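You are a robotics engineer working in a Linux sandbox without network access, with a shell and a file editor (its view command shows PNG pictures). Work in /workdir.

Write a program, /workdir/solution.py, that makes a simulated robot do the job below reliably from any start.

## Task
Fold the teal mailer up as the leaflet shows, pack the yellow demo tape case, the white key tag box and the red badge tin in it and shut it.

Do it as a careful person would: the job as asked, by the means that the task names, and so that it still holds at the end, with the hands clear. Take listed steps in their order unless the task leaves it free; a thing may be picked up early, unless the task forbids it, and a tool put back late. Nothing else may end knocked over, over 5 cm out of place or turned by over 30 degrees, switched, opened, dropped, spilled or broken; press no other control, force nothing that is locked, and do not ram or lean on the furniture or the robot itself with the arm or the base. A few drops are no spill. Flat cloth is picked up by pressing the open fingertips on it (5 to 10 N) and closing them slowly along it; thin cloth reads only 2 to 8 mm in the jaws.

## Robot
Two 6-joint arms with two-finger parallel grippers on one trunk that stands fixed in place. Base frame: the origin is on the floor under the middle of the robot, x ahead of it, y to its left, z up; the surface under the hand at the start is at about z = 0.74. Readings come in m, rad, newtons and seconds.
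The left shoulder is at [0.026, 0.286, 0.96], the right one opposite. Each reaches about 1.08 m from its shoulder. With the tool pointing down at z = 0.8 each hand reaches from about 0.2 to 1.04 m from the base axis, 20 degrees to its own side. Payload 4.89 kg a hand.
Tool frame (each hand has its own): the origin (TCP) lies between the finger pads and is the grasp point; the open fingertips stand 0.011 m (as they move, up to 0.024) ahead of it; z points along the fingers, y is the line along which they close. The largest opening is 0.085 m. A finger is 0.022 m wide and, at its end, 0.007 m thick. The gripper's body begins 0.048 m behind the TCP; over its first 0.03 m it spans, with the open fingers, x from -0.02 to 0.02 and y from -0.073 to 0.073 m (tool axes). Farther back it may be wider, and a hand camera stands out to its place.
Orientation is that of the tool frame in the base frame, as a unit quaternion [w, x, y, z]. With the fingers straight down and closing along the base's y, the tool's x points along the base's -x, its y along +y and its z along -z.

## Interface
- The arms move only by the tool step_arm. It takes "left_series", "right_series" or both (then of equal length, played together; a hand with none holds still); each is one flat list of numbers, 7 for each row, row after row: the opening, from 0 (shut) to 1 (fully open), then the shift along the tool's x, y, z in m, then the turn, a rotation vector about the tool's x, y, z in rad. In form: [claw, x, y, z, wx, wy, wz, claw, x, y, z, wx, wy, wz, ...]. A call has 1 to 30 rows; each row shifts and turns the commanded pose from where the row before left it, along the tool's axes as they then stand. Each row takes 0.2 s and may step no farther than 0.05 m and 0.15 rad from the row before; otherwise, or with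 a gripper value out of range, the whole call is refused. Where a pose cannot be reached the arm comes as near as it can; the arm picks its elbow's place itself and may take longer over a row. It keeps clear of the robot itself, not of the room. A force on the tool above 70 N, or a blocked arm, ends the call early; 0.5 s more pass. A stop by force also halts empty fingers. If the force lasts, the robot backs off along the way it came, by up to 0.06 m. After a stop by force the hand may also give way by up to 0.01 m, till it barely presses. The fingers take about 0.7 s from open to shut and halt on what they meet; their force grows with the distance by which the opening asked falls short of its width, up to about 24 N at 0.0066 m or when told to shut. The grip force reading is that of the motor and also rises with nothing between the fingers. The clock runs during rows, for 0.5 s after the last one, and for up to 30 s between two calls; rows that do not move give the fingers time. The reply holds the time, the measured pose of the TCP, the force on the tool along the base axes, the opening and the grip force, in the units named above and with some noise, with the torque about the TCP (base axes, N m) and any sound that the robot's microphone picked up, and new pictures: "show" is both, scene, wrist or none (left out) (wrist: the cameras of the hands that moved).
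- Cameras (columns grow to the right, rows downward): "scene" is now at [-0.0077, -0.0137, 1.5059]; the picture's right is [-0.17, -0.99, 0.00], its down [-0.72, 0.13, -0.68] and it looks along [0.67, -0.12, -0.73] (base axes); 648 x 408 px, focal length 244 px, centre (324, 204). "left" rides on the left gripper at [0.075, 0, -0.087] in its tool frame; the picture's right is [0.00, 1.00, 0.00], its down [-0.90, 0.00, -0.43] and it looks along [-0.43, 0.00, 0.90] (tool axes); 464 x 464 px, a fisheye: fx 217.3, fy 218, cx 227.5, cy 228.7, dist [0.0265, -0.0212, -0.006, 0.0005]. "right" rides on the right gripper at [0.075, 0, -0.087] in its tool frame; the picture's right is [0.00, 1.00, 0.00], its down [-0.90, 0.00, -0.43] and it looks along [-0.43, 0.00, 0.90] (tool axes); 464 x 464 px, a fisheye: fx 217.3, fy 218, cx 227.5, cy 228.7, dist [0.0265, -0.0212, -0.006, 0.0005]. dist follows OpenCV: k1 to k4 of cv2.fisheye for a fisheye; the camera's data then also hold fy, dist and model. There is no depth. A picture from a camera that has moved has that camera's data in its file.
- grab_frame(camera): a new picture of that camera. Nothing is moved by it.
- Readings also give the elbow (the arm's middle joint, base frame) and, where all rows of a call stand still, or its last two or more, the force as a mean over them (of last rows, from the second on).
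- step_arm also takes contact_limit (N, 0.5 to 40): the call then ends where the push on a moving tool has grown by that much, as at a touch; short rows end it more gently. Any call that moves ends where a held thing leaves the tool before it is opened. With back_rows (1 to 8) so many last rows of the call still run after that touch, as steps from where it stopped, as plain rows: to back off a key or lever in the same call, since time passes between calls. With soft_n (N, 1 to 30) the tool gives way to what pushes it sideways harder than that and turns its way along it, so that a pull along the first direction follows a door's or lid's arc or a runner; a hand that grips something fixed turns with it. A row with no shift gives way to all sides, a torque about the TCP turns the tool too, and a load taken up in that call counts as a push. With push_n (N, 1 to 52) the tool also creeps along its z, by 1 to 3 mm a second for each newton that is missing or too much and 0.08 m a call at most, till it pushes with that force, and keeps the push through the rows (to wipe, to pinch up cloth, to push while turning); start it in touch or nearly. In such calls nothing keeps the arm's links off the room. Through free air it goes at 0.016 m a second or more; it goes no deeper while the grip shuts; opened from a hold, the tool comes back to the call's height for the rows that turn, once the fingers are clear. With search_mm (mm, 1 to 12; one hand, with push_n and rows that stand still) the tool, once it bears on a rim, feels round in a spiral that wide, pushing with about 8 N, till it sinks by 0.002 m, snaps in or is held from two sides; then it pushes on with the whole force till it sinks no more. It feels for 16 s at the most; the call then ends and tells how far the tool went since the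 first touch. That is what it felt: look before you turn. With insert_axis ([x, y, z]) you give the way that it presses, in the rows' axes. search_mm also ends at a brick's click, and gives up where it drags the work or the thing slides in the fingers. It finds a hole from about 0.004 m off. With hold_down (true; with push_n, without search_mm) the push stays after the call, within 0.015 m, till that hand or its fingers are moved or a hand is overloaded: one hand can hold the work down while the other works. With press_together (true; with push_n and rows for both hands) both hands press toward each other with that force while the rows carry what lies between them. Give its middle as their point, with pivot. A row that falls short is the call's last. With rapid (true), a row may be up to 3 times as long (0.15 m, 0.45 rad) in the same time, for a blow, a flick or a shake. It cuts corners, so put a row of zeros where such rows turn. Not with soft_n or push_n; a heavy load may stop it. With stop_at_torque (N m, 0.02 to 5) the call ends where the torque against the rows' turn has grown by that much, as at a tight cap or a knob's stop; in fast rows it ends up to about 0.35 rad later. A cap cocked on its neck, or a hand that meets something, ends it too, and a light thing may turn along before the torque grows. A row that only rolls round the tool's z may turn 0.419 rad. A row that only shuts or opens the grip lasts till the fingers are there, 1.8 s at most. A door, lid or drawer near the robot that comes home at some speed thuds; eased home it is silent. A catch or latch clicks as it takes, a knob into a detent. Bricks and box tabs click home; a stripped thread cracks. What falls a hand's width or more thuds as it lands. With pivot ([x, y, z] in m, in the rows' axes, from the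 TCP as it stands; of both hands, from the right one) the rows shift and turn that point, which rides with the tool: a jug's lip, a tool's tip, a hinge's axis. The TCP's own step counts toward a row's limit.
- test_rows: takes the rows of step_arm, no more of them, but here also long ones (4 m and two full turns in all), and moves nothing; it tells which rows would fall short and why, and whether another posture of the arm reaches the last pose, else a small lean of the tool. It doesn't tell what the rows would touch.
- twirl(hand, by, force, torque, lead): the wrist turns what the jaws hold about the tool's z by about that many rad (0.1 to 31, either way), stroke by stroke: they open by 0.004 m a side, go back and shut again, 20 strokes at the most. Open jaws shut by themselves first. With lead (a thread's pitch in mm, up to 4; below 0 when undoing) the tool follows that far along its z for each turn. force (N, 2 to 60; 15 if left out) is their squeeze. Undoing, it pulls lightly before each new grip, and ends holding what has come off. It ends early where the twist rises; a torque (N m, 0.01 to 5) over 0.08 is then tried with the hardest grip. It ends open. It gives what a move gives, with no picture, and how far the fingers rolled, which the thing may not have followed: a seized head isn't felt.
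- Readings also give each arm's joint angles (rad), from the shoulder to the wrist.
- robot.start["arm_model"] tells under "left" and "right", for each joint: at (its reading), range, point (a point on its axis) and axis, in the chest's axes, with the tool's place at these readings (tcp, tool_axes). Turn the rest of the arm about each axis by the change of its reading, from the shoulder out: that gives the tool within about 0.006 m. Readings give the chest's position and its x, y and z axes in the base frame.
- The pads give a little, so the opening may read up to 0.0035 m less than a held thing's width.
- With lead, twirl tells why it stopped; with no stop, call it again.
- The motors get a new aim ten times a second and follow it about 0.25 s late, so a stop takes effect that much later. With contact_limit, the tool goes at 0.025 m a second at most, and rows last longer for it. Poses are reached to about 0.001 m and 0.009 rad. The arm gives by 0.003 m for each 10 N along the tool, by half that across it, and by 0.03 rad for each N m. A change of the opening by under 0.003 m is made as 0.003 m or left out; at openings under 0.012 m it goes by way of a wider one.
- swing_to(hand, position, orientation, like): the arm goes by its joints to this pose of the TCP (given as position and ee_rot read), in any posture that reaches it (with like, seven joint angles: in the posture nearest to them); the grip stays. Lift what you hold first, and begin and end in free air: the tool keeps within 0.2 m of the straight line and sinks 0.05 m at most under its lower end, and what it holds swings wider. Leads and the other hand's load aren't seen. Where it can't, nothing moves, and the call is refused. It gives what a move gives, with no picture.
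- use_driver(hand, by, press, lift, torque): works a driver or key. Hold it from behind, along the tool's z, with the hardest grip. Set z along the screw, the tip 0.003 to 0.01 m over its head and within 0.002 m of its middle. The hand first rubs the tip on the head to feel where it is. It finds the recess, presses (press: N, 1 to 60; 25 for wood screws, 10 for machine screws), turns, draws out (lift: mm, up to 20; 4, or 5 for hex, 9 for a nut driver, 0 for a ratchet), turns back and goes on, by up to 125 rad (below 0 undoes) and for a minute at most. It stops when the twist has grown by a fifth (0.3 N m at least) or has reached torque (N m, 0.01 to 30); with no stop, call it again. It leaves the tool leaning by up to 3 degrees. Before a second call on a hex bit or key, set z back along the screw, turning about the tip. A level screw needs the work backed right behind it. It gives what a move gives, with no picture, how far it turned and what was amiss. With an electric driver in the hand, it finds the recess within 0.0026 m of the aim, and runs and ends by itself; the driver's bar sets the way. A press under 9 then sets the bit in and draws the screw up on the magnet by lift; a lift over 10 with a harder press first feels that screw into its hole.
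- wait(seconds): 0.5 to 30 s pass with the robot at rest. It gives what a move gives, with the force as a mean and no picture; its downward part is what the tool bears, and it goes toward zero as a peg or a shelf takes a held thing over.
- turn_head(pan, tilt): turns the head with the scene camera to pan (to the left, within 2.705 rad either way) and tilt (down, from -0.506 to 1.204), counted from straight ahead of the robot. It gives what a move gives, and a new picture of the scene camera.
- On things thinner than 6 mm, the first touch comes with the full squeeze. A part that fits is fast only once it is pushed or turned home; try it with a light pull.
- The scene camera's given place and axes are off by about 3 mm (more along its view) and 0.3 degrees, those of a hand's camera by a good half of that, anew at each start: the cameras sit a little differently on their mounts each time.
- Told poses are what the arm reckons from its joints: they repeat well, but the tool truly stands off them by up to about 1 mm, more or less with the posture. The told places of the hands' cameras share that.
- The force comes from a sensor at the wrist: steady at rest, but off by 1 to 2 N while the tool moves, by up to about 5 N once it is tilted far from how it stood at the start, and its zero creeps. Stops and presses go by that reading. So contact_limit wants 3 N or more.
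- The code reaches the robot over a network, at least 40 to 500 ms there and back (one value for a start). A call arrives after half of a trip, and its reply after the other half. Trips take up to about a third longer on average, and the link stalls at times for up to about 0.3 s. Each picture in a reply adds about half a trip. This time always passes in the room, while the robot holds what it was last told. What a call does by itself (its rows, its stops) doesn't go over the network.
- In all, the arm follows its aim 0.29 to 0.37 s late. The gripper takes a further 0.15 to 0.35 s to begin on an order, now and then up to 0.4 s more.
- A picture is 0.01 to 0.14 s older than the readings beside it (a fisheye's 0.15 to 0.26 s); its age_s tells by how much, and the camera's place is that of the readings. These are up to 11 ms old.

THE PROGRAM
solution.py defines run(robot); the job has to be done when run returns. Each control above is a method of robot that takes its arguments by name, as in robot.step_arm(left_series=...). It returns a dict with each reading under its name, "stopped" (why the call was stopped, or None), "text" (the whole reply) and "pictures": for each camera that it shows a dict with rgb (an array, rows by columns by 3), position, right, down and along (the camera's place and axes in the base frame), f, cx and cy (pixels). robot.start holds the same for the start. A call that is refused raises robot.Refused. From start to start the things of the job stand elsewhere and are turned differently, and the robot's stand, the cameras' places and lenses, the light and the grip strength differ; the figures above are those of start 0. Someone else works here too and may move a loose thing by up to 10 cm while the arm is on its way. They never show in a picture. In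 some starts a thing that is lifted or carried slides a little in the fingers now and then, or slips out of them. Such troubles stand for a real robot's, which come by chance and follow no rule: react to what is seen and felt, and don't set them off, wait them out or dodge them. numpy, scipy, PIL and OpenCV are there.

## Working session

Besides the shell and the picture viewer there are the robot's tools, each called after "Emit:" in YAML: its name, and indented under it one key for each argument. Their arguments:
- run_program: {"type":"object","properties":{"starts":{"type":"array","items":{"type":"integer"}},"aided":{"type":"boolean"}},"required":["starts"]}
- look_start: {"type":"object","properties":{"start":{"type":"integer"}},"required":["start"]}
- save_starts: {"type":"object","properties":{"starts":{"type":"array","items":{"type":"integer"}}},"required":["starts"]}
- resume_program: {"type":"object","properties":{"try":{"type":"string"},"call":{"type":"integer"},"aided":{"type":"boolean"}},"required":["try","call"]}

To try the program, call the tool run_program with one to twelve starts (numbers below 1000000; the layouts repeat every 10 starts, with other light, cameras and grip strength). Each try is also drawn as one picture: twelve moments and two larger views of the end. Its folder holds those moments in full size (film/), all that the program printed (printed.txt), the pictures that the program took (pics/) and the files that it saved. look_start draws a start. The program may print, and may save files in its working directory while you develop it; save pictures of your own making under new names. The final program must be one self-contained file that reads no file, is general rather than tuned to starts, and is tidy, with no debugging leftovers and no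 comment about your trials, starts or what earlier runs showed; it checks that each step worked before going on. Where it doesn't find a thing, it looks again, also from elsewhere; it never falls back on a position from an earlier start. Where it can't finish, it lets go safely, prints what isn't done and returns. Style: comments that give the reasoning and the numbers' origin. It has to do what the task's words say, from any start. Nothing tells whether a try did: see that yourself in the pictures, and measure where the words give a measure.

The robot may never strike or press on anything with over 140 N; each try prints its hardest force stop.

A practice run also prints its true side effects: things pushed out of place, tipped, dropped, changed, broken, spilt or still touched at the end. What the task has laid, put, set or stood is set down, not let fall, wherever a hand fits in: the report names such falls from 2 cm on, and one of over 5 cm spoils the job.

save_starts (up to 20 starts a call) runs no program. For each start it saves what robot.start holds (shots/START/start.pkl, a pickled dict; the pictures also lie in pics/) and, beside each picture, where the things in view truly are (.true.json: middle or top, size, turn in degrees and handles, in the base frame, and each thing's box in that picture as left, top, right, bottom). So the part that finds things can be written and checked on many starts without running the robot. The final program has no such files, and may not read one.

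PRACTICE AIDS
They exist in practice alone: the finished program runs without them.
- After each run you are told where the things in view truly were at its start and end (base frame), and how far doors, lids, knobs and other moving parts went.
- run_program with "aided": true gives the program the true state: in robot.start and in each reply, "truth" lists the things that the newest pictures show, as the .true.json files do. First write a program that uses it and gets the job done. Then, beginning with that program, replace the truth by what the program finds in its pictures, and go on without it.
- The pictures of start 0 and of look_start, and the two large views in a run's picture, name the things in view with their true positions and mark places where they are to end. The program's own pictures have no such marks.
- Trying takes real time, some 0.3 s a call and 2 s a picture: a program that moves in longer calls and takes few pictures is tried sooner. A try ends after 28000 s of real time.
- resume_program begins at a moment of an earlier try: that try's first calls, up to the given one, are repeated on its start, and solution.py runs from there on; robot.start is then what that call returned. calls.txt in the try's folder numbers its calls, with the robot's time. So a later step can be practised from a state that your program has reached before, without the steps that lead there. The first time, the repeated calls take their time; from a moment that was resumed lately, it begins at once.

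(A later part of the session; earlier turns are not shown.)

```bash
cd /workdir && wc -l src/*.py && cat src/a_model.py && cat build.sh resume.sh
```

```text
  169 src/a_model.py
  325 src/b_vision.py
  246 src/c_motion.py
  751 src/d_job.py
  132 src/z_dev.py
 1623 total
"""Fold the teal mailer, pack the three things in it and shut it.

Lengths are in mm and angles in degrees. The mailer's frame has its origin on the table under the middle of
the base panel, u to the right, v toward the lid (away from the robot) and w up.

The plan follows the leaflet. A flat panel cannot be pinched off the table, so the blank is first drawn to the
table's near edge, where a finger gets under it. Folded card springs back, so each crease is overbent and held
for a while. The mailer weighs next to nothing: one hand holds it while the other folds.
"""
import itertools
import re
from dataclasses import dataclass, replace

import cv2
import numpy as np
from scipy.spatial.transform import Rotation


class Trouble(Exception):
    """A step did not work out as it should."""


class Slipped(Trouble):
    """What a hand held is gone from its jaws."""


# ---------------------------------------------------------------------------------------------------- geometry

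def vec(*values):
    return np.array(values, float)


def cos(angle):
    return np.cos(np.radians(angle))


def sin(angle):
    return np.sin(np.radians(angle))


def unit(v):
    return np.asarray(v, float) / np.linalg.norm(v)


def turn(angle, axis=(0, 0, 1)):
    return Rotation.from_rotvec(unit(axis) * np.radians(angle)).as_matrix()


def blend(first, second, share):
    """The orientation that lies this share of the way from the first to the second."""
    way = Rotation.from_matrix(first.T @ second).as_rotvec()
    return first @ Rotation.from_rotvec(way * np.clip(share, 0, 1)).as_matrix()


def wrap(angle, low, span=360):
    return (angle - low) % span + low


def densely(corners, spacing):
    """Points along a closed outline, which a fisheye shows as curved."""
    corners = np.asarray(corners, float)
    return np.vstack([np.linspace(a, b, int(np.linalg.norm(b - a) / spacing) + 1, endpoint=False)
                      for a, b in zip(corners, np.roll(corners, -1, 0))])


class Frame:
    """A level frame: its origin in the base frame and its turn about the vertical."""

    def __init__(self, x, y, z, yaw):
        self.origin, self.yaw, self.axes = vec(x, y, z), yaw, turn(yaw)

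    def to_base(self, points):
        return self.origin + np.asarray(points, float) @ self.axes.T

    def from_base(self, points):
        return (np.asarray(points, float) - self.origin) @ self.axes

    def moved(self, u, v, w=0, yaw=0):
        return Frame(*self.to_base((u, v, w)), self.yaw + yaw)

    def offset(self, other):
        """The move that takes this frame to the other."""
        return vec(*self.from_base(other.origin), wrap(other.yaw - self.yaw, -180))

    def agrees(self, other, within, angle):
        u, v, _, yaw = self.offset(other)
        return np.hypot(u, v) < within and abs(yaw) < angle


TABLE = 740     # about; the fingertips measure it before anything depends on it

# The blank, measured in pictures of it lying flat; the card's thickness is what the jaws read on it.
CARD = 2.8
HALF_U, HALF_V = 93.3, 59.0     # the creases round the base
LID_HINGE, LID_DEPTH = 72.7, 114.7
WALL_U = 89.8                   # middle of a finished side wall: outer wall, ears and inner wall
CASE, KEY_BOX, TIN, BOARD = (109, 69, 17), (74, 40, 17), (54, 54, 18), (140, 260, 9)
SIDES = {'left': -1, 'right': 1}
ENDS = {'front': -1, 'back': 1}


def blank_panels():
    """name: (parent, a point on its crease, the way from the crease into the panel, outline)"""
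    def box(u0, u1, v0, v1):
        return [(u0, v0), (u1, v0), (u1, v1), (u0, v1)]

    ear = [(90.5, 62.5), (142, 62.5), (146, 66), (146, 111.5), (121, 126), (90.5, 127)]
    wing = [(82, 134), (92, 135), (105, 141), (120, 152), (133, 166), (144, 182), (144, 215), (82, 238)]
    flap = [(77.5, 245), (77.5, 293), (72.5, 305), (60.5, 310)]
    panels = {
        'base': (None, None, None, box(-HALF_U, HALF_U, -HALF_V, HALF_V)),
        'front wall': ('base', (0, -HALF_V), (0, -1), box(-90.5, 90.5, -HALF_V, -130)),
        'back wall': ('base', (0, HALF_V), (0, 1), box(-90.5, 90.5, HALF_V, 130.3)),
        'lid': ('back wall', (0, 130.3), (0, 1), box(-82, 82, 130.3, 245)),
        'flap': ('lid', (0, 245), (0, 1), flap + [(-u, v) for u, v in flap[::-1]]),
    }
    for side, s in SIDES.items():
        for name, parent, crease, outline in (
                ('front ear', 'front wall', 90.5, [(u, -v) for u, v in ear]),
                ('back ear', 'back wall', 90.5, ear),
                ('wing', 'lid', 82, wing),
                ('outer wall', 'base', HALF_U, box(HALF_U, 164.3, -60.5, 60.5)),
                ('wall top', f'{side} outer wall', 164.3, box(164.3, 171.3, -55.5, 55.5)),
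                ('inner wall', f'{side} wall top', 171.3, box(171.3, 242, -54.5, 54.5))):
            panels[f'{side} {name}'] = (parent, (s * crease, 0), (s, 0), [(s * u, v) for u, v in outline])
    return panels


PANELS = blank_panels()
OUTLINES = {name: densely([(u, v, 0) for u, v in panel[3]], 25) for name, panel in PANELS.items()}


def mailer_faces(folds):
    """Each panel's outline and normal in the mailer's frame, with the creases at these angles."""
    placed = {'base': (np.eye(3), vec(0, 0, CARD / 2))}
    for name, (parent, point, way, _) in PANELS.items():
        if parent:
            bend, point = turn(folds.get(name, 0), (way[1], -way[0], 0)), vec(*point, 0)
            axes, shift = placed[parent]
            placed[name] = axes @ bend, shift + axes @ (point - bend @ point)
    return [(OUTLINES[name] @ axes.T + shift, axes[:, 2]) for name, (axes, shift) in placed.items()]


@dataclass
class Lying:
    """How a thing lies: the frame under its middle, and its extent along that frame's axes."""
    frame: Frame
    size: tuple

    def covers(self, point, margin=0):
        return bool(np.all(np.abs(self.frame.from_base(point)[:2]) < vec(*self.size[:2]) / 2 + margin))

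    def corners(self):
        signs = np.array(list(itertools.product((-0.5, 0.5), (-0.5, 0.5), (0, 1))))
        return self.frame.to_base(signs * self.size)

    def top(self):
        return self.frame.origin[2] + self.size[2]

    def overlaps(self, other):
        """Whether the two, seen from above, come within 3 mm of each other."""
        outline = densely(self.corners()[[0, 2, 6, 4]], 4)
        return self.covers(other.frame.origin) or any(other.covers(point, 3) for point in outline)

    def distance(self, points):
        """From the nearest of these points; below 0 if one is inside."""
        beyond = np.abs(self.frame.from_base(points) - (0, 0, self.size[2] / 2)) - vec(*self.size) / 2
        return (np.linalg.norm(np.maximum(beyond, 0), axis=1) + np.minimum(beyond.max(1), 0)).min()

#!/bin/bash
# build.sh            final file;  build.sh dev [tail.py]   with logging (and a dev_steps override)
cd /workdir; cat src/a_model.py src/b_vision.py src/c_motion.py src/d_job.py > solution.py
[ "$1" = dev ] && cat src/z_dev.py $2 >> solution.py
python3 -m py_compile solution.py && wc -l solution.py
#!/bin/bash
# resume.sh RUN 'step words' : builds a dev solution that goes on from that step; prints the call number
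cd /workdir; L=$(grep "^[0-9]*|[^|]*$2" runs/$1*/state.txt | tail -1); IFS='|' read n name st <<< "$L"
echo "def dev_steps(job, spy): return restore(job, spy, $n, '$name', $st)" > /tmp/tail.py; [ -n "$3" ] && cat $3 >> /tmp/tail.py
./build.sh dev /tmp/tail.py; echo call $n
```

```bash
cd /workdir && cat src/c_motion.py
```

```text
# ------------------------------------------------------------------------------------------------------ moving

OPEN = 85
UP, FRONT = vec(0, 0, 1), vec(0, -1, 0)


def tool(body, camera=FRONT):
    """Tool axes with the hand's body lying this way from its fingertips, and its camera toward that side."""
    z = -unit(body)
    x = unit(camera - z * (z @ camera))
    return np.stack([x, np.cross(z, x), z], 1)


def leaning(lean, azimuth=-90):
    """Tool axes with the camera at this azimuth from u and the body leaning toward it; the jaws stay level."""
    way = vec(cos(azimuth), sin(azimuth), 0)
    return tool(way * sin(lean) + UP * cos(lean), way)


def leaning_aside(lean, side):
    """Tool axes with the body leaning to the left (side -1) or right (1), and the camera toward the robot."""
    return tool((side * sin(lean), 0, cos(lean)))


def tip_ahead(gap):
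    """How far the fingertips stand ahead of the TCP: they swing on links, from 11 mm when open to 24 mm."""
    return np.sqrt(57.5 ** 2 - (gap / 2 - 5.7) ** 2) - 33


@dataclass
class Pose:
    """The middle between the fingertips, the tool's axes and the width between the pads.

    It is given in its own frame or, without one, in the frame that the hands are working in."""
    tip: np.ndarray
    axes: np.ndarray
    gap: float = 0
    frame: Frame = None

    def shifted(self, *by):
        return replace(self, tip=self.tip + vec(*by))

    def backed(self, by):
        return self.shifted(*(-by * self.axes[:, 2]))

    def opened(self, gap):
        return replace(self, gap=gap)

    def hull(self):
        """Points on the outside of the hand and its camera, in the pose's frame."""
        # Height over the fingertips, half width and half span of pads, links and body, from wrist pictures.
        height, width, span = np.array([
            (0, 11, self.gap / 2 + 7.5), (12, 12, self.gap / 2 + 7.5), (18, 12, self.gap / 2 + 13),
            (40, 12, self.gap / 2 + 15), (47, 13, self.gap / 2 + 30), (60, 20, self.gap / 2 + 31),
            (85, 30, self.gap / 8 + 60), (110, 39, 45), (200, 42, 42)]).T
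        rings = [(0, h, np.interp(h, height, width), np.interp(h, height, span)) for h in range(0, 200, 5)]
        rings += [(67, h, 28, 22) for h in range(90, 150, 8)]
        points = np.vstack([densely([(x - a, -b, -h), (x + a, -b, -h), (x + a, b, -h), (x - a, b, -h)], 5)
                            for x, h, a, b in rings])
        return self.tip + points @ self.axes.T


class Crease:
    """A crease of the mailer: a point on it, and the ways its panel runs at 0 and at 90 degrees."""

    def __init__(self, point, flat, raised):
        self.point, self.flat, self.raised = vec(*point), vec(*flat), vec(*raised)

    def push(self, angle, out, axes, along=(0, 0, 0), off=0):
        """The pose in which shut fingertips bear on the panel's outer face, `out` from the crease."""
        normal = self.flat * sin(angle) - self.raised * cos(angle)
        spot = self.point + along + out * (self.flat * cos(angle) + self.raised * sin(angle))
        # The fingertips' end is a rectangle of 22 by 15 mm, which touches with its nearest edge or corner.
        half, facing = vec(11, 7.5), normal @ axes[:, :2]
        inward = axes[:, :2] @ (half * np.clip(4 * facing, -1, 1))
        return Pose(spot + inward + normal * (CARD / 2 + off + half @ np.abs(facing) - inward @ normal), axes)


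class Hand:
    """One gripper. The robot's rows are steps from the commanded pose, so that pose is kept here."""

    def __init__(self, arms, name):
        self.arms, self.name, self.side = arms, name, SIDES[name]
        joint = arms.reply['arm_model'][name]['point'][0]
        self.first_axis = 1000 * (arms.reply['chest position'] + vec(*joint) @ arms.reply['chest axes'])[:2]
        self.gap = min(self.opening(), OPEN)
        self.gripping = self.pressing = False
        self.held = 0       # the width that the jaws read on what they hold
        self.tcp, self.axes = self.measured()

    def reading(self, name):
        return np.array(self.arms.reply[f'{self.name}_{name}'], float)

    def opening(self):
        return 1000 * float(self.reading('finger_gap'))

    def force(self):
        return self.reading('contact_force')

    def measured(self):
        return 1000 * self.reading('position'), Rotation.from_quat(np.roll(self.reading('ee_rot'), -1)).as_matrix()

    @property
    def pose(self):
        frame = self.arms.frame
        tip = frame.from_base(self.tcp + self.axes[:, 2] * tip_ahead(self.gap))
        return Pose(tip, frame.axes.T @ self.axes, self.gap)

    def aim(self, pose):
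        """A pose as the TCP, the axes and the gap in the base frame. Jaws that grip keep their gap."""
        frame, gap = pose.frame or self.arms.frame, self.gap if self.gripping else pose.gap
        axes = frame.axes @ pose.axes
        return frame.to_base(pose.tip) - axes[:, 2] * tip_ahead(gap), axes, gap

    def rows(self, aims, step):
        """The aims split into rows of at most `step` mm and 8 degrees, just within the robot's limit."""
        rows, tcp, axes = [], self.tcp, self.axes
        for next_tcp, next_axes, gap in aims:
            angle = np.degrees(Rotation.from_matrix(axes.T @ next_axes).magnitude())
            count = int(max(np.linalg.norm(next_tcp - tcp) / step, angle / 8) + 0.999) or 1
            rows += [(tcp + (next_tcp - tcp) * i / count, blend(axes, next_axes, i / count), gap)
                     for i in range(1, count + 1)]
            tcp, axes = next_tcp, next_axes
        return rows

    def series(self, rows):
        numbers, tcp, axes = [], self.tcp, self.axes
        for next_tcp, next_axes, gap in rows:
            numbers += [0 if self.gripping else gap / OPEN, *((next_tcp - tcp) @ axes / 1000),
                        *Rotation.from_matrix(axes.T @ next_axes).as_rotvec()]
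            tcp, axes = next_tcp, next_axes
        return [float(number) for number in numbers]

    def go(self, *path, step=45, rest=0):
        self.arms.go({self: path}, step, rest)

    def feel(self, pose, limit=4, step=2):
        """Goes slowly toward the pose; tells whether the hand met something on the way."""
        return self.arms.go({self: [pose]}, step, contact_limit=limit)

    def press(self, force):
        """Presses straight down, and keeps pressing while the other hand works."""
        still = self.series([(self.tcp, self.axes, self.gap)] * 6)
        self.arms.call('step_arm', **{f'{self.name}_series': still}, push_n=force, hold_down=True,
                       insert_axis=[float(x) for x in -UP @ self.axes])
        self.tcp, self.axes = self.measured()
        self.pressing = True

    def ease_off(self):
        """Lifts a pressing hand till it is free: only then is its measured pose the commanded one again."""
        for _ in range(5):
            if not self.pressing:
                break
            rows = [(self.tcp + UP * rise, self.axes, self.gap) for rise in (11, 22, 22)]
            self.arms.call('step_arm', **{f'{self.name}_series': self.series(rows)})
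            self.tcp, self.axes = self.measured()
            self.pressing = bool(self.arms.reply['stopped']) or self.force()[2] > 4
        self.pressing = False

    def grip(self, width):
        """Shuts the jaws on something of this width; tells whether that is what they have."""
        pose = self.pose
        self.gap, self.gripping = width, True
        self.go(pose, rest=4)
        # The pads' give makes the reading up to 3.5 mm short; on card it is true.
        if max(width / 2, width - 5) < self.opening() < width + 3:
            self.held = self.opening()
        return bool(self.held)

    def release(self, gap):
        pose = self.pose
        self.gripping, self.held = False, 0
        self.go(pose.opened(min(gap, OPEN)), rest=4)

    def reaches(self, *path):
        rows = self.rows([self.aim(pose) for pose in path], 300)
        test = self.arms.robot.test_rows(**{f'{self.name}_series': self.series(rows[-30:])})
        return 'every row is in reach' in test['text']


class Arms:
    """Both hands, with the frame that they work in and what the robot last told."""

    def __init__(self, robot):
        self.robot, self.reply, self.clicks = robot, robot.start, 0
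        self.frame = Frame(0, 0, TABLE, -90)
        self.hands = self.left, self.right = Hand(self, 'left'), Hand(self, 'right')

    def other(self, hand):
        return self.left if hand is self.right else self.right

    def call(self, control, **arguments):
        try:
            self.reply = getattr(self.robot, control)(**arguments)
        except self.robot.Refused as refusal:
            raise Trouble(f'the robot refused a move: {refusal}') from refusal
        self.clicks += ''.join(re.findall(r'heard:.*', self.reply['text'])).count('click')

    def wait(self, seconds):
        self.call('wait', seconds=seconds)

    def look(self, *hands):
        """New views from these hands, taken once they are at rest, as a picture is up to 0.26 s old."""
        self.wait(0.5)
        return [View(self.robot.grab_frame(camera=hand.name)['pictures'][hand.name]) for hand in hands]

    def go(self, paths, step=45, rest=0, **options):
        """Takes each hand through its poses, then rests for some rows. Tells whether a touch ended the move."""
        for hand in paths:
            hand.ease_off()
        plans = {hand: hand.rows([hand.aim(pose) for pose in path], step) for hand, path in paths.items()}
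        for _ in range(20):
            length = max(map(len, plans.values()), default=0) + rest
            if not length:
                return False
            plans, rest = {hand: rows + rows[-1:] * (length - len(rows)) for hand, rows in plans.items()}, 0
            self.call('step_arm', **{f'{hand.name}_series': hand.series(rows[:30]) for hand, rows in plans.items()},
                      **options)
            text, stopped = self.reply['text'], self.reply['stopped']
            touched, short = 'as much as was asked' in text, 'out of reach' in text
            done = int(re.search(r'row (\d+)', text)[1]) if stopped or short else min(length, 30)
            if (stopped or short) and not touched:
                self.wait(0.5)      # stopped at speed, the arm swings back to where it is now commanded
            for hand, rows in plans.items():
                hand.tcp, hand.axes, hand.gap = rows[done - 1]
                if stopped or short:
                    hand.tcp, hand.axes = hand.measured()
            self.check_holds()
            if touched:
                return True
            if short and done == length:
                raise Trouble('a hand cannot reach its place')
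            # A light thing that shifts against the fingers stops the call too; then the move goes on.
            if stopped and not short and 'left the tool' not in text:
                raise Trouble('a hand ran into something')
            # So it does after a row on the way that is out of reach, by cutting that corner.
            onward = min(done + 2, length - 1) if short else done - bool(stopped)
            plans = {hand: hand.rows(rows[onward:], 45) for hand, rows in plans.items()}
        raise Trouble('the arms keep being stopped')

    def check_holds(self):
        for hand in self.hands:
            if hand.held and hand.opening() < max(hand.held / 2, hand.held - 6):
                hand.held = 0
                raise Slipped(f'the {hand.name} hand lost its hold')
```

```bash
cd /workdir && sed -n 1,400p src/d_job.py
```

```text
# ----------------------------------------------------------------------------------------------------- the job

HIGH = 280      # fingertips at this height clear the mailer with its lid up, which is 252 mm high
SURE = 0.6      # things that are where they are thought to be score 0.75 or more
WALL_GRIP = 9   # what the jaws read on a finished side wall: outer wall, ears and inner wall
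SET_TIME = 6    # seconds in which an overbent crease takes its set; it then rests at 0.59 of the angle


def slanted(angle):
    """The way along the lid or its flap, once that has turned forward from upright by this angle."""
    return vec(0, -sin(angle), cos(angle))


def outward(angle):
    """The outer normal of such a panel."""
    return vec(0, cos(angle), sin(angle))


class Job:
    """The steps of the job. The hands work in the mailer's frame, which each look at the mailer brings up to date."""

    def __init__(self, robot):
        self.arms = Arms(robot)
        self.hands = self.left, self.right = self.arms.hands
        self.edge = self.board = self.work_spot = None
        self.folds = {}
        self.last_seen = {}
        self.packed = {}                # each thing's offset from the mailer's frame, and its extent

    @property
    def frame(self):
        return self.arms.frame

    def steps(self):
        return [('find the mailer, the table edge and the order board', self.survey),
                ('draw the blank to the table edge', self.place_blank),
                ('fold up the back and front walls', self.fold_end_walls),
                ('fold in the ears', self.fold_ears),
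                ('fold and lock the side walls', self.fold_side_walls),
                *((f'pack the {thing.name}', lambda thing=thing: self.pack(thing)) for thing in THINGS),
                ('fold the wings and the flap of the lid', self.fold_lid_panels),
                ('shut the lid', self.shut_lid)]

    # ---- finding the mailer

    def overviews(self):
        """Views of the table from both hands, from one place after another."""
        for x, y in ((750, 0), (820, -100), (680, 100), (680, -100), (820, 100)):
            place = Frame(x, y, self.frame.origin[2], -90)
            self.arms.go({hand: [Pose(vec(180 * hand.side, 0, HIGH), tool(UP), OPEN, place)] for hand in self.hands})
            yield self.arms.look(*self.hands)

    def blank_in(self, views):
        """Takes over the flat blank's frame from these views, if they show it."""
        frame, _ = fit_mailer(views, search_blank(views, self.frame.origin[2]), {})
        if found := mailer_match(views, frame, {}) > 0.8:
            self.arms.frame = frame
        return found

    def find_blank(self):
        if not self.blank_in(self.arms.look(*self.hands)) and not any(map(self.blank_in, self.overviews())):
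            raise Trouble('the flat blank is not to be seen')

    def survey(self):
        found, level = False, self.frame.origin[2]
        for views in self.overviews():
            found = self.blank_in(views) or found
            first, second = (find_table_edge(view, level) for view in views)
            if first and second and abs(first.offset(second)[1]) < 15:
                self.edge = first.moved(*first.offset(second) / 2)
            area = Frame(*views[0].place[:2] + (80, 0), level + BOARD[2], -90)
            for thing in THINGS:
                certainty, lying = thing.search(views[:1], area, (250, 250))
                if certainty > SURE:
                    self.last_seen[thing] = lying
            if self.last_seen and not self.board:
                x, y, _ = np.median([lying.frame.origin for lying in self.last_seen.values()], 0)
                self.board = find_board(views[0], Frame(x, y, level, -90))
            if found and self.edge and self.board:
                break
        else:
            raise Trouble('one of them is not to be seen')
        # The front wall hangs over the edge, and the left panel, which reaches 244 mm out, stays 30 mm off the board.
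        rightmost = self.edge.from_base(self.board.corners())[:, 0].max()
        self.work_spot = self.edge.moved(rightmost + 244 + 30, 38)

    def lookout(self, hand):
        """Beside the mailer and clear of it however it is folded, with the camera between front and back wall."""
        return Pose(vec(215 * hand.side, 60, 160), tool((0.4 * hand.side, 0, 1)))

    def inspect(self, *creases, hands=None):
        """Brings the mailer's frame, and the angles of these creases, up to date."""
        hands = hands or [hand for hand in self.hands if not hand.gripping]
        for further in (130, 0) if {'flap', 'left wing', 'right wing'} & set(creases) else (0, 130):
            self.arms.go({hand: [self.lookout(hand).backed(further)] for hand in hands})
            if self.mailer_in(self.arms.look(*hands), creases):
                return
        raise Trouble('the mailer is not where or as it should be')

    def mailer_in(self, views, creases):
        for view, lying in itertools.product(views, self.contents()):
            view.disregard(lying)
        # The lid is the largest panel in view, so its lean is always fitted. Till the side walls are locked it
        # leans with the back wall.
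        loose = sorted({'lid' if 'lid' in self.folds else 'back wall', *creases})
        # Jaws that grip a wall have set the mailer's turn, and its place but for the way along that wall.
        free = next(((*(np.abs(hand.pose.axes[:2, 1]) < 0.5), 0) for hand in self.hands
                     if 0 < hand.held < WALL_GRIP + 3), (1, 1, 1))
        frame, folds = fit_mailer(views, self.frame, self.folds, loose, free)
        if mailer_match(views, frame, folds) < 0.8:
            return False
        # Seen from both sides the mailer's place is good to 2 mm. From one side, where shift and turn look alike,
        # it is good to 8 mm, and only tells whether the mailer has moved.
        if len(views) > 1 or not self.frame.agrees(frame, 10, 4):
            self.arms.frame = frame
        self.folds = folds
        return True

    def fold(self, crease, rest, least, action):
        """Repeats the action till the crease, which should come to rest at `rest`, is seen at `least` or more."""
        for _ in range(3):
            action()
            self.folds[crease] = rest
            self.inspect(crease)
            if self.folds[crease] >= least:
                return
        raise Trouble(f'the {crease} does not stay folded')

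    # ---- the flat blank

    def place_blank(self):
        """Fingertips slip on the card, so the blank is drawn by the inner corners between its ears and side panels."""
        for _ in range(8):
            if self.frame.agrees(self.work_spot, 8, 2.5):
                return
            # With the tool nearly upright a hand reaches 935 mm from its arm's first axis.
            beyond = np.linalg.norm(self.frame.to_base((-162, 79, 0))[:2] - self.left.first_axis) - 935
            if beyond > 0:
                self.swing_blank(beyond)
            else:
                self.draw_blank()
            self.find_blank()
        raise Trouble('the blank does not come to its place')

    def blank_stayed(self, *hands):
        views = self.arms.look(*hands)
        frame, _ = fit_mailer(views, self.frame, {})
        return self.frame.agrees(frame, 7, 3) and mailer_match(views, frame, {}) > 0.8

    def swing_blank(self, beyond):
        """The right hand draws the far left corner toward its goal till the left hand can reach it."""
        hand, axes, hook = self.right, tool((0.04, -0.2, 1)), vec(-155, 72, 0)
        clear = Pose(hook + (-7, 7, 0), axes)
        hand.go(clear.shifted(0, 0, 90), clear.shifted(0, 0, 20))
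        if hand.feel(clear.shifted(0, 0, -15), 3.5) and self.blank_stayed(hand):
            hooked = Pose(hook + UP * (hand.pose.tip[2] - 0.5), axes)
            way = (self.frame.from_base(self.work_spot.to_base(hook)) - hook) * (1, 1, 0)
            way = unit(way) * min(1.3 * beyond + 20, np.linalg.norm(way) - 30)
            # The finger turns as the blank will, whose friction acts at a point (146, -15) from the corner
            # with a radius of gyration of 140 mm.
            swing = -np.degrees((146 * way[1] + 15 * way[0]) / (140 ** 2 + 146 ** 2 + 15 ** 2))
            drawn = Pose(hooked.tip + way, turn(swing) @ axes)
            hand.go(hooked, drawn, step=10)
            hand.go(drawn.shifted(*turn(swing) @ (-4, 4, 3)))
        hand.go(hand.pose.shifted(0, 0, 90), Pose(hand.pose.tip * (1, 1, 0) + (160, 20, 160), tool(UP)))

    def draw_blank(self):
        """Both hands draw the blank to its place; one that is too near is first pushed back by its front corners."""
        pull = all(self.work_spot.from_base(self.frame.to_base((u, 72, 0)))[1] > 72 for u in (-155, 155))
        end, goal = (1, self.work_spot) if pull else (-1, self.work_spot.moved(0, 30))

        def corner(hand, clear, height, frame=None):
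            axes = leaning(6 if hand is self.left else 0)   # the left hand has the longer way
            return Pose(vec(hand.side * (154.5 + clear), end * (72 + clear), height), axes, 0, frame)

        self.arms.go({hand: [corner(hand, 7, 110)] for hand in self.hands})
        planned = self.frame
        if not self.blank_in(self.arms.look(*self.hands)) or not planned.agrees(self.frame, 20, 5):
            return
        self.arms.go({hand: [corner(hand, 7, 20)] for hand in self.hands})
        touched = [hand.feel(corner(hand, 7, -15 if pull else -5), 3.5) for hand in self.hands]
        heights = {hand: hand.pose.tip[2] for hand in self.hands}
        if all(touched) and np.ptp(list(heights.values())) < 2.5:
            rise = np.mean(list(heights.values())) - 0.3    # the pads' edges touch before their middle
            self.arms.frame = self.frame.moved(0, 0, rise)
            heights = {hand: height - rise for hand, height in heights.items()}
        if self.blank_stayed(*self.hands):
            u, v, _, yaw = self.frame.offset(goal)
            length = np.hypot(u, v) + 2.7 * abs(yaw)        # the corners stand 2.7 mm a degree from the middle
            # The turn is done early, and a bow to the right keeps the swinging panels off the board.
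            way = [self.frame.moved(u * t + min(30, abs(yaw)) * sin(180 * t), v * t, 0, yaw * min(1, 1.3 * t))
                   for t in [0, 0, *np.linspace(0, 1, int(length / 7) + 2)]]
            self.arms.go({hand: [corner(hand, 0, heights[hand] - 0.5, frame) for frame in way]
                          for hand in self.hands}, rest=2)
            self.arms.frame = way[-1]
        self.arms.go({hand: [corner(hand, 5, heights[hand] + 2), corner(hand, 5, 110)] for hand in self.hands})

    # ---- front and back walls

    def pin(self, hand, u, v, axes, force):
        """Holds the flat card down with shut fingertips."""
        hand.go(Pose(vec(u, v, 20), axes))
        if not hand.feel(Pose(vec(u, v, -2), axes)):
            raise Trouble('there is no card to hold down')
        hand.press(force)

    def fold_end_walls(self):
        self.fold('back wall', 88, 78, self.raise_back_wall)
        self.fold('front wall', 88, 76, self.raise_front_wall)

    def raise_back_wall(self):
        """The base is pinned while the wall comes up, then a side panel, to leave room for overbending."""
        left, right, crease = self.left, self.right, Crease((0, HALF_V, CARD / 2), (0, 1, 0), UP)
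        low, steep = tool((0.9, -0.03, 0.43), UP), tool((0.45, 0.35, 0.82), vec(-1, 0, 0))
        on_base, on_side = tool((-0.25, -0.7, 1)), tool((-0.35, -0.1, 1), vec(-1, 0, 0))

        def lifting(angle, out=218, u=45):
            return crease.push(angle, out, blend(low, steep, (angle - 70) / 45), (u, 0, 0))

        def overbending(angle):
            # Past 135 degrees the finger slides toward the crease and so pushes straight down; friction holds that.
            return crease.push(angle, np.interp(angle, (118, 135, 160), (70, 64, 48)), steep, (-15, 0, 0))

        if self.folds.get('back wall', 0) < 25:
            # Pressing the overhanging front wall tips the far end up, and the right finger slips under the flap.
            self.place_blank()
            lever = Pose(vec(-20, -115, 14), tool((-0.25, -0.5, 1)))
            self.arms.go({left: [lever.shifted(0, 0, 96), lever],
                          right: [Pose(vec(125, 280, 120), low), Pose(vec(110, 280, 18), low)]})
            left.go(lever.shifted(0, 0, -31), step=4, rest=2)
            right.go(Pose(vec(45, 280, 18), low), step=12)
            left.go(lever, step=5)
            left.go(lever.shifted(0, 15, 36), Pose(vec(10, -5, 45), on_base))
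            self.pin(left, 10, -5, on_base, 32)
            right.go(*map(lifting, range(10, 121, 10)), step=15, rest=6)
            right.go(*map(lifting, range(110, 49, -10)), step=20)
            left.go(Pose(vec(-30, -30, 60), on_base))
        else:
            under = min(50, self.folds['back wall'] - 12)
            right.go(Pose(vec(260, 60, 140), low), lifting(under, u=230), lifting(under), lifting(50))
        left.go(Pose(vec(-192, -3, 45), on_side))
        self.pin(left, -190, -3, on_side, 38)
        right.go(*map(lifting, range(60, 101, 10)), lifting(108, 218, 40), lifting(114, 190, 30),
                 lifting(116, 130, 15), lifting(118, 70, -10), step=15)
        right.go(*map(overbending, (126, 135, 145, 158)), step=5, rest=2)
        self.arms.wait(SET_TIME + 1)
        right.go(*map(overbending, (150, 145, 135, 125, 115)), Pose(vec(10, 90, 62), steep),
                 Pose(vec(60, 140, 70), steep), step=8)
        right.go(Pose(vec(220, 130, 140), steep), step=20)
        right.go(Pose(vec(260, 60, 140), tool((0.35, 0, 1), vec(-1, -1, 0))))
        self.folds.update({f'{side} back ear': -16 for side in SIDES})     # the side panels have pushed them back

    def raise_front_wall(self):
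        """As the back wall, but the finger comes from below the table's edge."""
        left, right, crease = self.left, self.right, Crease((-30, -HALF_V, CARD / 2), FRONT, UP)
        low, middle, steep = tool((-0.3, -0.65, 1)), tool((-0.3, -0.45, 1)), tool((-0.35, -0.25, 1))
        holding = tool((0.35, -0.12, 1))

        def lifting(angle):
            # While the wall is low it rests on the finger's back, so the tips stay below it.
            return crease.push(angle, 58, blend(low, middle, (angle - 40) / 50), off=max(0, 55 - angle) / 3.5)

        def overbending(angle):
            out = np.interp(angle, (90, 118, 135, 160), (58, 67, 63, 48))
            return crease.push(angle, out, blend(middle, steep, (angle - 90) / 50))

        self.arms.go({left: [Pose(vec(-100, -160, 90), low), Pose(vec(-35, -160, 40), low)],
                      right: [Pose(vec(190, -5, 90), holding), Pose(vec(90, 0, 50), holding)]})
        self.pin(right, 58, 2, holding, 30)
        left.go(Pose(vec(-35, -150, -22), low), Pose(vec(-35, -126, -24), low), step=15)
        left.go(*map(lifting, range(0, 101, 10)), step=8, rest=3)
        left.go(*map(lifting, range(90, 39, -10)), step=10)
        right.go(Pose(vec(62, 2, 30), holding), Pose(vec(190, -3, 30), holding))
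        self.pin(right, 190, -3, holding, 38)
        left.go(*map(lifting, range(50, 91, 10)), step=8)
        left.go(*map(overbending, (100, 110, 118, 126, 135, 145, 158)), step=5, rest=2)
        self.arms.wait(SET_TIME + 1)
        left.go(*map(overbending, (150, 145, 135, 125, 110, 95, 80)), Pose(vec(-35, -115, 70), middle), step=8)
        left.go(Pose(vec(-60, -115, 120), middle))
        self.folds.update({f'{side} front ear': -11 for side in SIDES})

    # ---- holding the mailer by a wall

    def take_wall(self, hand, grasp, width, approach):
        for _ in range(3):
            hand.go(*approach)
            if not hand.feel(grasp, 6, step=5) and hand.grip(width):
                self.inspect()
                return
            self.leave_wall(hand)
        raise Trouble('a wall of the mailer cannot be gripped')

    def take_front_wall(self, hand):
        s = hand.side
        grasp = Pose(vec(33 * s, -HALF_V, 46), tool((0.3 * s, 0, 1), vec(s, 0, 0)), 42)
        self.take_wall(hand, grasp, CARD, (replace(grasp, tip=vec(200 * s, -45, 150)), grasp.shifted(42 * s, -3, 94),
                                           grasp.shifted(11 * s, -2, 40)))

    def take_side_wall(self, hand):
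        """The body leans toward the robot, out of the way of the lid's wing."""
        s = hand.side
        grasp = Pose(vec(WALL_U * s, -30, 50), leaning(15), 28)
        self.take_wall(hand, grasp, WALL_GRIP, (grasp.shifted(110 * s, -20, 100), grasp.backed(50), grasp.backed(35)))

    def leave_wall(self, hand):
        hand.release(30)
        hand.go(hand.pose.backed(65), step=25)
        hand.go(replace(hand.pose, tip=vec(220 * hand.side, -35, 145)))
        self.inspect()

    def slide_mailer(self, holder, *way):
        holder.go(*(replace(holder.pose, frame=frame) for frame in way), step=10, rest=2)
        self.arms.frame = way[-1]

    # ---- ears and side walls

    def fold_ears(self):
        for hand in (self.right, self.left):
            holder = self.arms.other(hand)
            if hand.gripping:
                self.leave_wall(hand)
            self.take_front_wall(holder)
            for end in ENDS:
                self.fold(f'{hand.name} {end} ear', 86, 60, lambda: self.overbend_ear(hand, ENDS[end]))

    def overbend_ear(self, hand, end):
        """The finger works 15 mm up the ear, where its push does not bend the wall."""
        s, wall = hand.side, 90 if end < 0 else 85
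        up, inward = vec(0, end * cos(wall), sin(wall)), vec(0, -end * sin(wall), cos(wall))
        crease, axes = Crease((90.5 * s, HALF_V * end, CARD / 2), (s, 0, 0), inward), tool((s, 0, 0.95))

        def at(angle, off=0):
            return crease.push(angle, 44, axes, 15 * up, off)

        behind = at(-36, 8)
        hand.go(Pose(vec(215 * s, 0, 110), axes), Pose(vec(200 * s, behind.tip[1], 80), axes), behind)
        hand.go(*map(at, (*range(-30, 140, 15), 152)), step=8)
        self.arms.wait(SET_TIME)
        hand.go(*map(at, range(137, 70, -15)), Pose(vec(150 * s, 15 * end, 50), axes), step=12)

    def nudge_back_wall(self, hand):
        """Folding the ears leaves the back wall leaning out, and its ear would then jam the side wall."""
        s, axes = hand.side, tool((hand.side, 0, 0.95))

        def at(u, v):
            return Pose(vec(u * s, v, 142), axes)

        hand.go(at(215, 60), at(195, 150), at(120, 150))
        hand.go(at(120, 100), step=15)
        hand.go(at(120, HALF_V), step=5, rest=6)
        hand.go(at(120, 80), step=3)
        hand.go(at(130, 100), at(200, 100), at(220, 0))

    def fold_side_walls(self):
        # With 18 mm of table left before the middle, a finger gets under the front third of the side panels.
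        self.slide_mailer(self.right, self.work_spot.moved(0, -20, self.work_spot.offset(self.frame)[2]))
        self.nudge_back_wall(self.left)
        self.inspect()
        self.lock_side_wall(self.left)
        self.leave_wall(self.right)
        self.take_front_wall(self.left)
        self.lock_side_wall(self.right)
        # The mailer goes fully onto the table, to where the left hand reaches into it and the right one has room.
        x, y, z = self.work_spot.origin
        u, v, _ = self.frame.from_base((max(x + 47, 685), max(y, -200), z))
        self.slide_mailer(self.left, self.frame.moved(0, min(v, 80)), self.frame.moved(u, v))
        self.leave_wall(self.left)

    def lock_side_wall(self, hand):
        """Rolls the side panel over the ears and squeezes it; a press on its top then clicks its tabs home."""
        s, holder, clicks = hand.side, self.arms.other(hand), self.arms.clicks
        above = Pose(vec(WALL_U * s, 0, 92), tool(UP), 40)
        deep = above.shifted(0, 0, -73)
        self.roll_side_wall(hand)
        for attempt in range(3):
            if attempt:
                hand.go(above)
                hand.go(deep, step=8)
            # Outer wall, ears and inner wall read 9 mm together.
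            if not hand.grip(9) or hand.held < 7:
                raise Trouble(f'the {hand.name} inner wall has not come down')
            if self.arms.clicks == clicks and (hand is self.left or attempt):
                # The tabs miss their slots while the back wall leans. The squeeze holds the mailer meanwhile.
                grasp = holder.pose.opened(42)
                holder.release(34)
                holder.go(holder.pose.backed(70), replace(holder.pose, tip=vec(-220 * s, -20, 140)))
                self.nudge_back_wall(holder)
                holder.go(grasp.shifted(-42 * s, -3, 94), grasp.shifted(-11 * s, -2, 40), grasp)
                if not holder.grip(CARD):
                    raise Trouble('the front wall cannot be gripped again')
            hand.release(40)
            hand.go(above)
            # Leaning inward, the fingertips bear on the inner wall, whose tabs have to go down.
            on_top = Pose(vec(88.5 * s, 0, 88), leaning_aside(8, -s))
            hand.go(on_top, rest=3)
            if hand.feel(on_top.shifted(0, 0, -18)):
                hand.press(20)
            hand.go(on_top.shifted(0, 0, 25))
            if self.arms.clicks > clicks:
```

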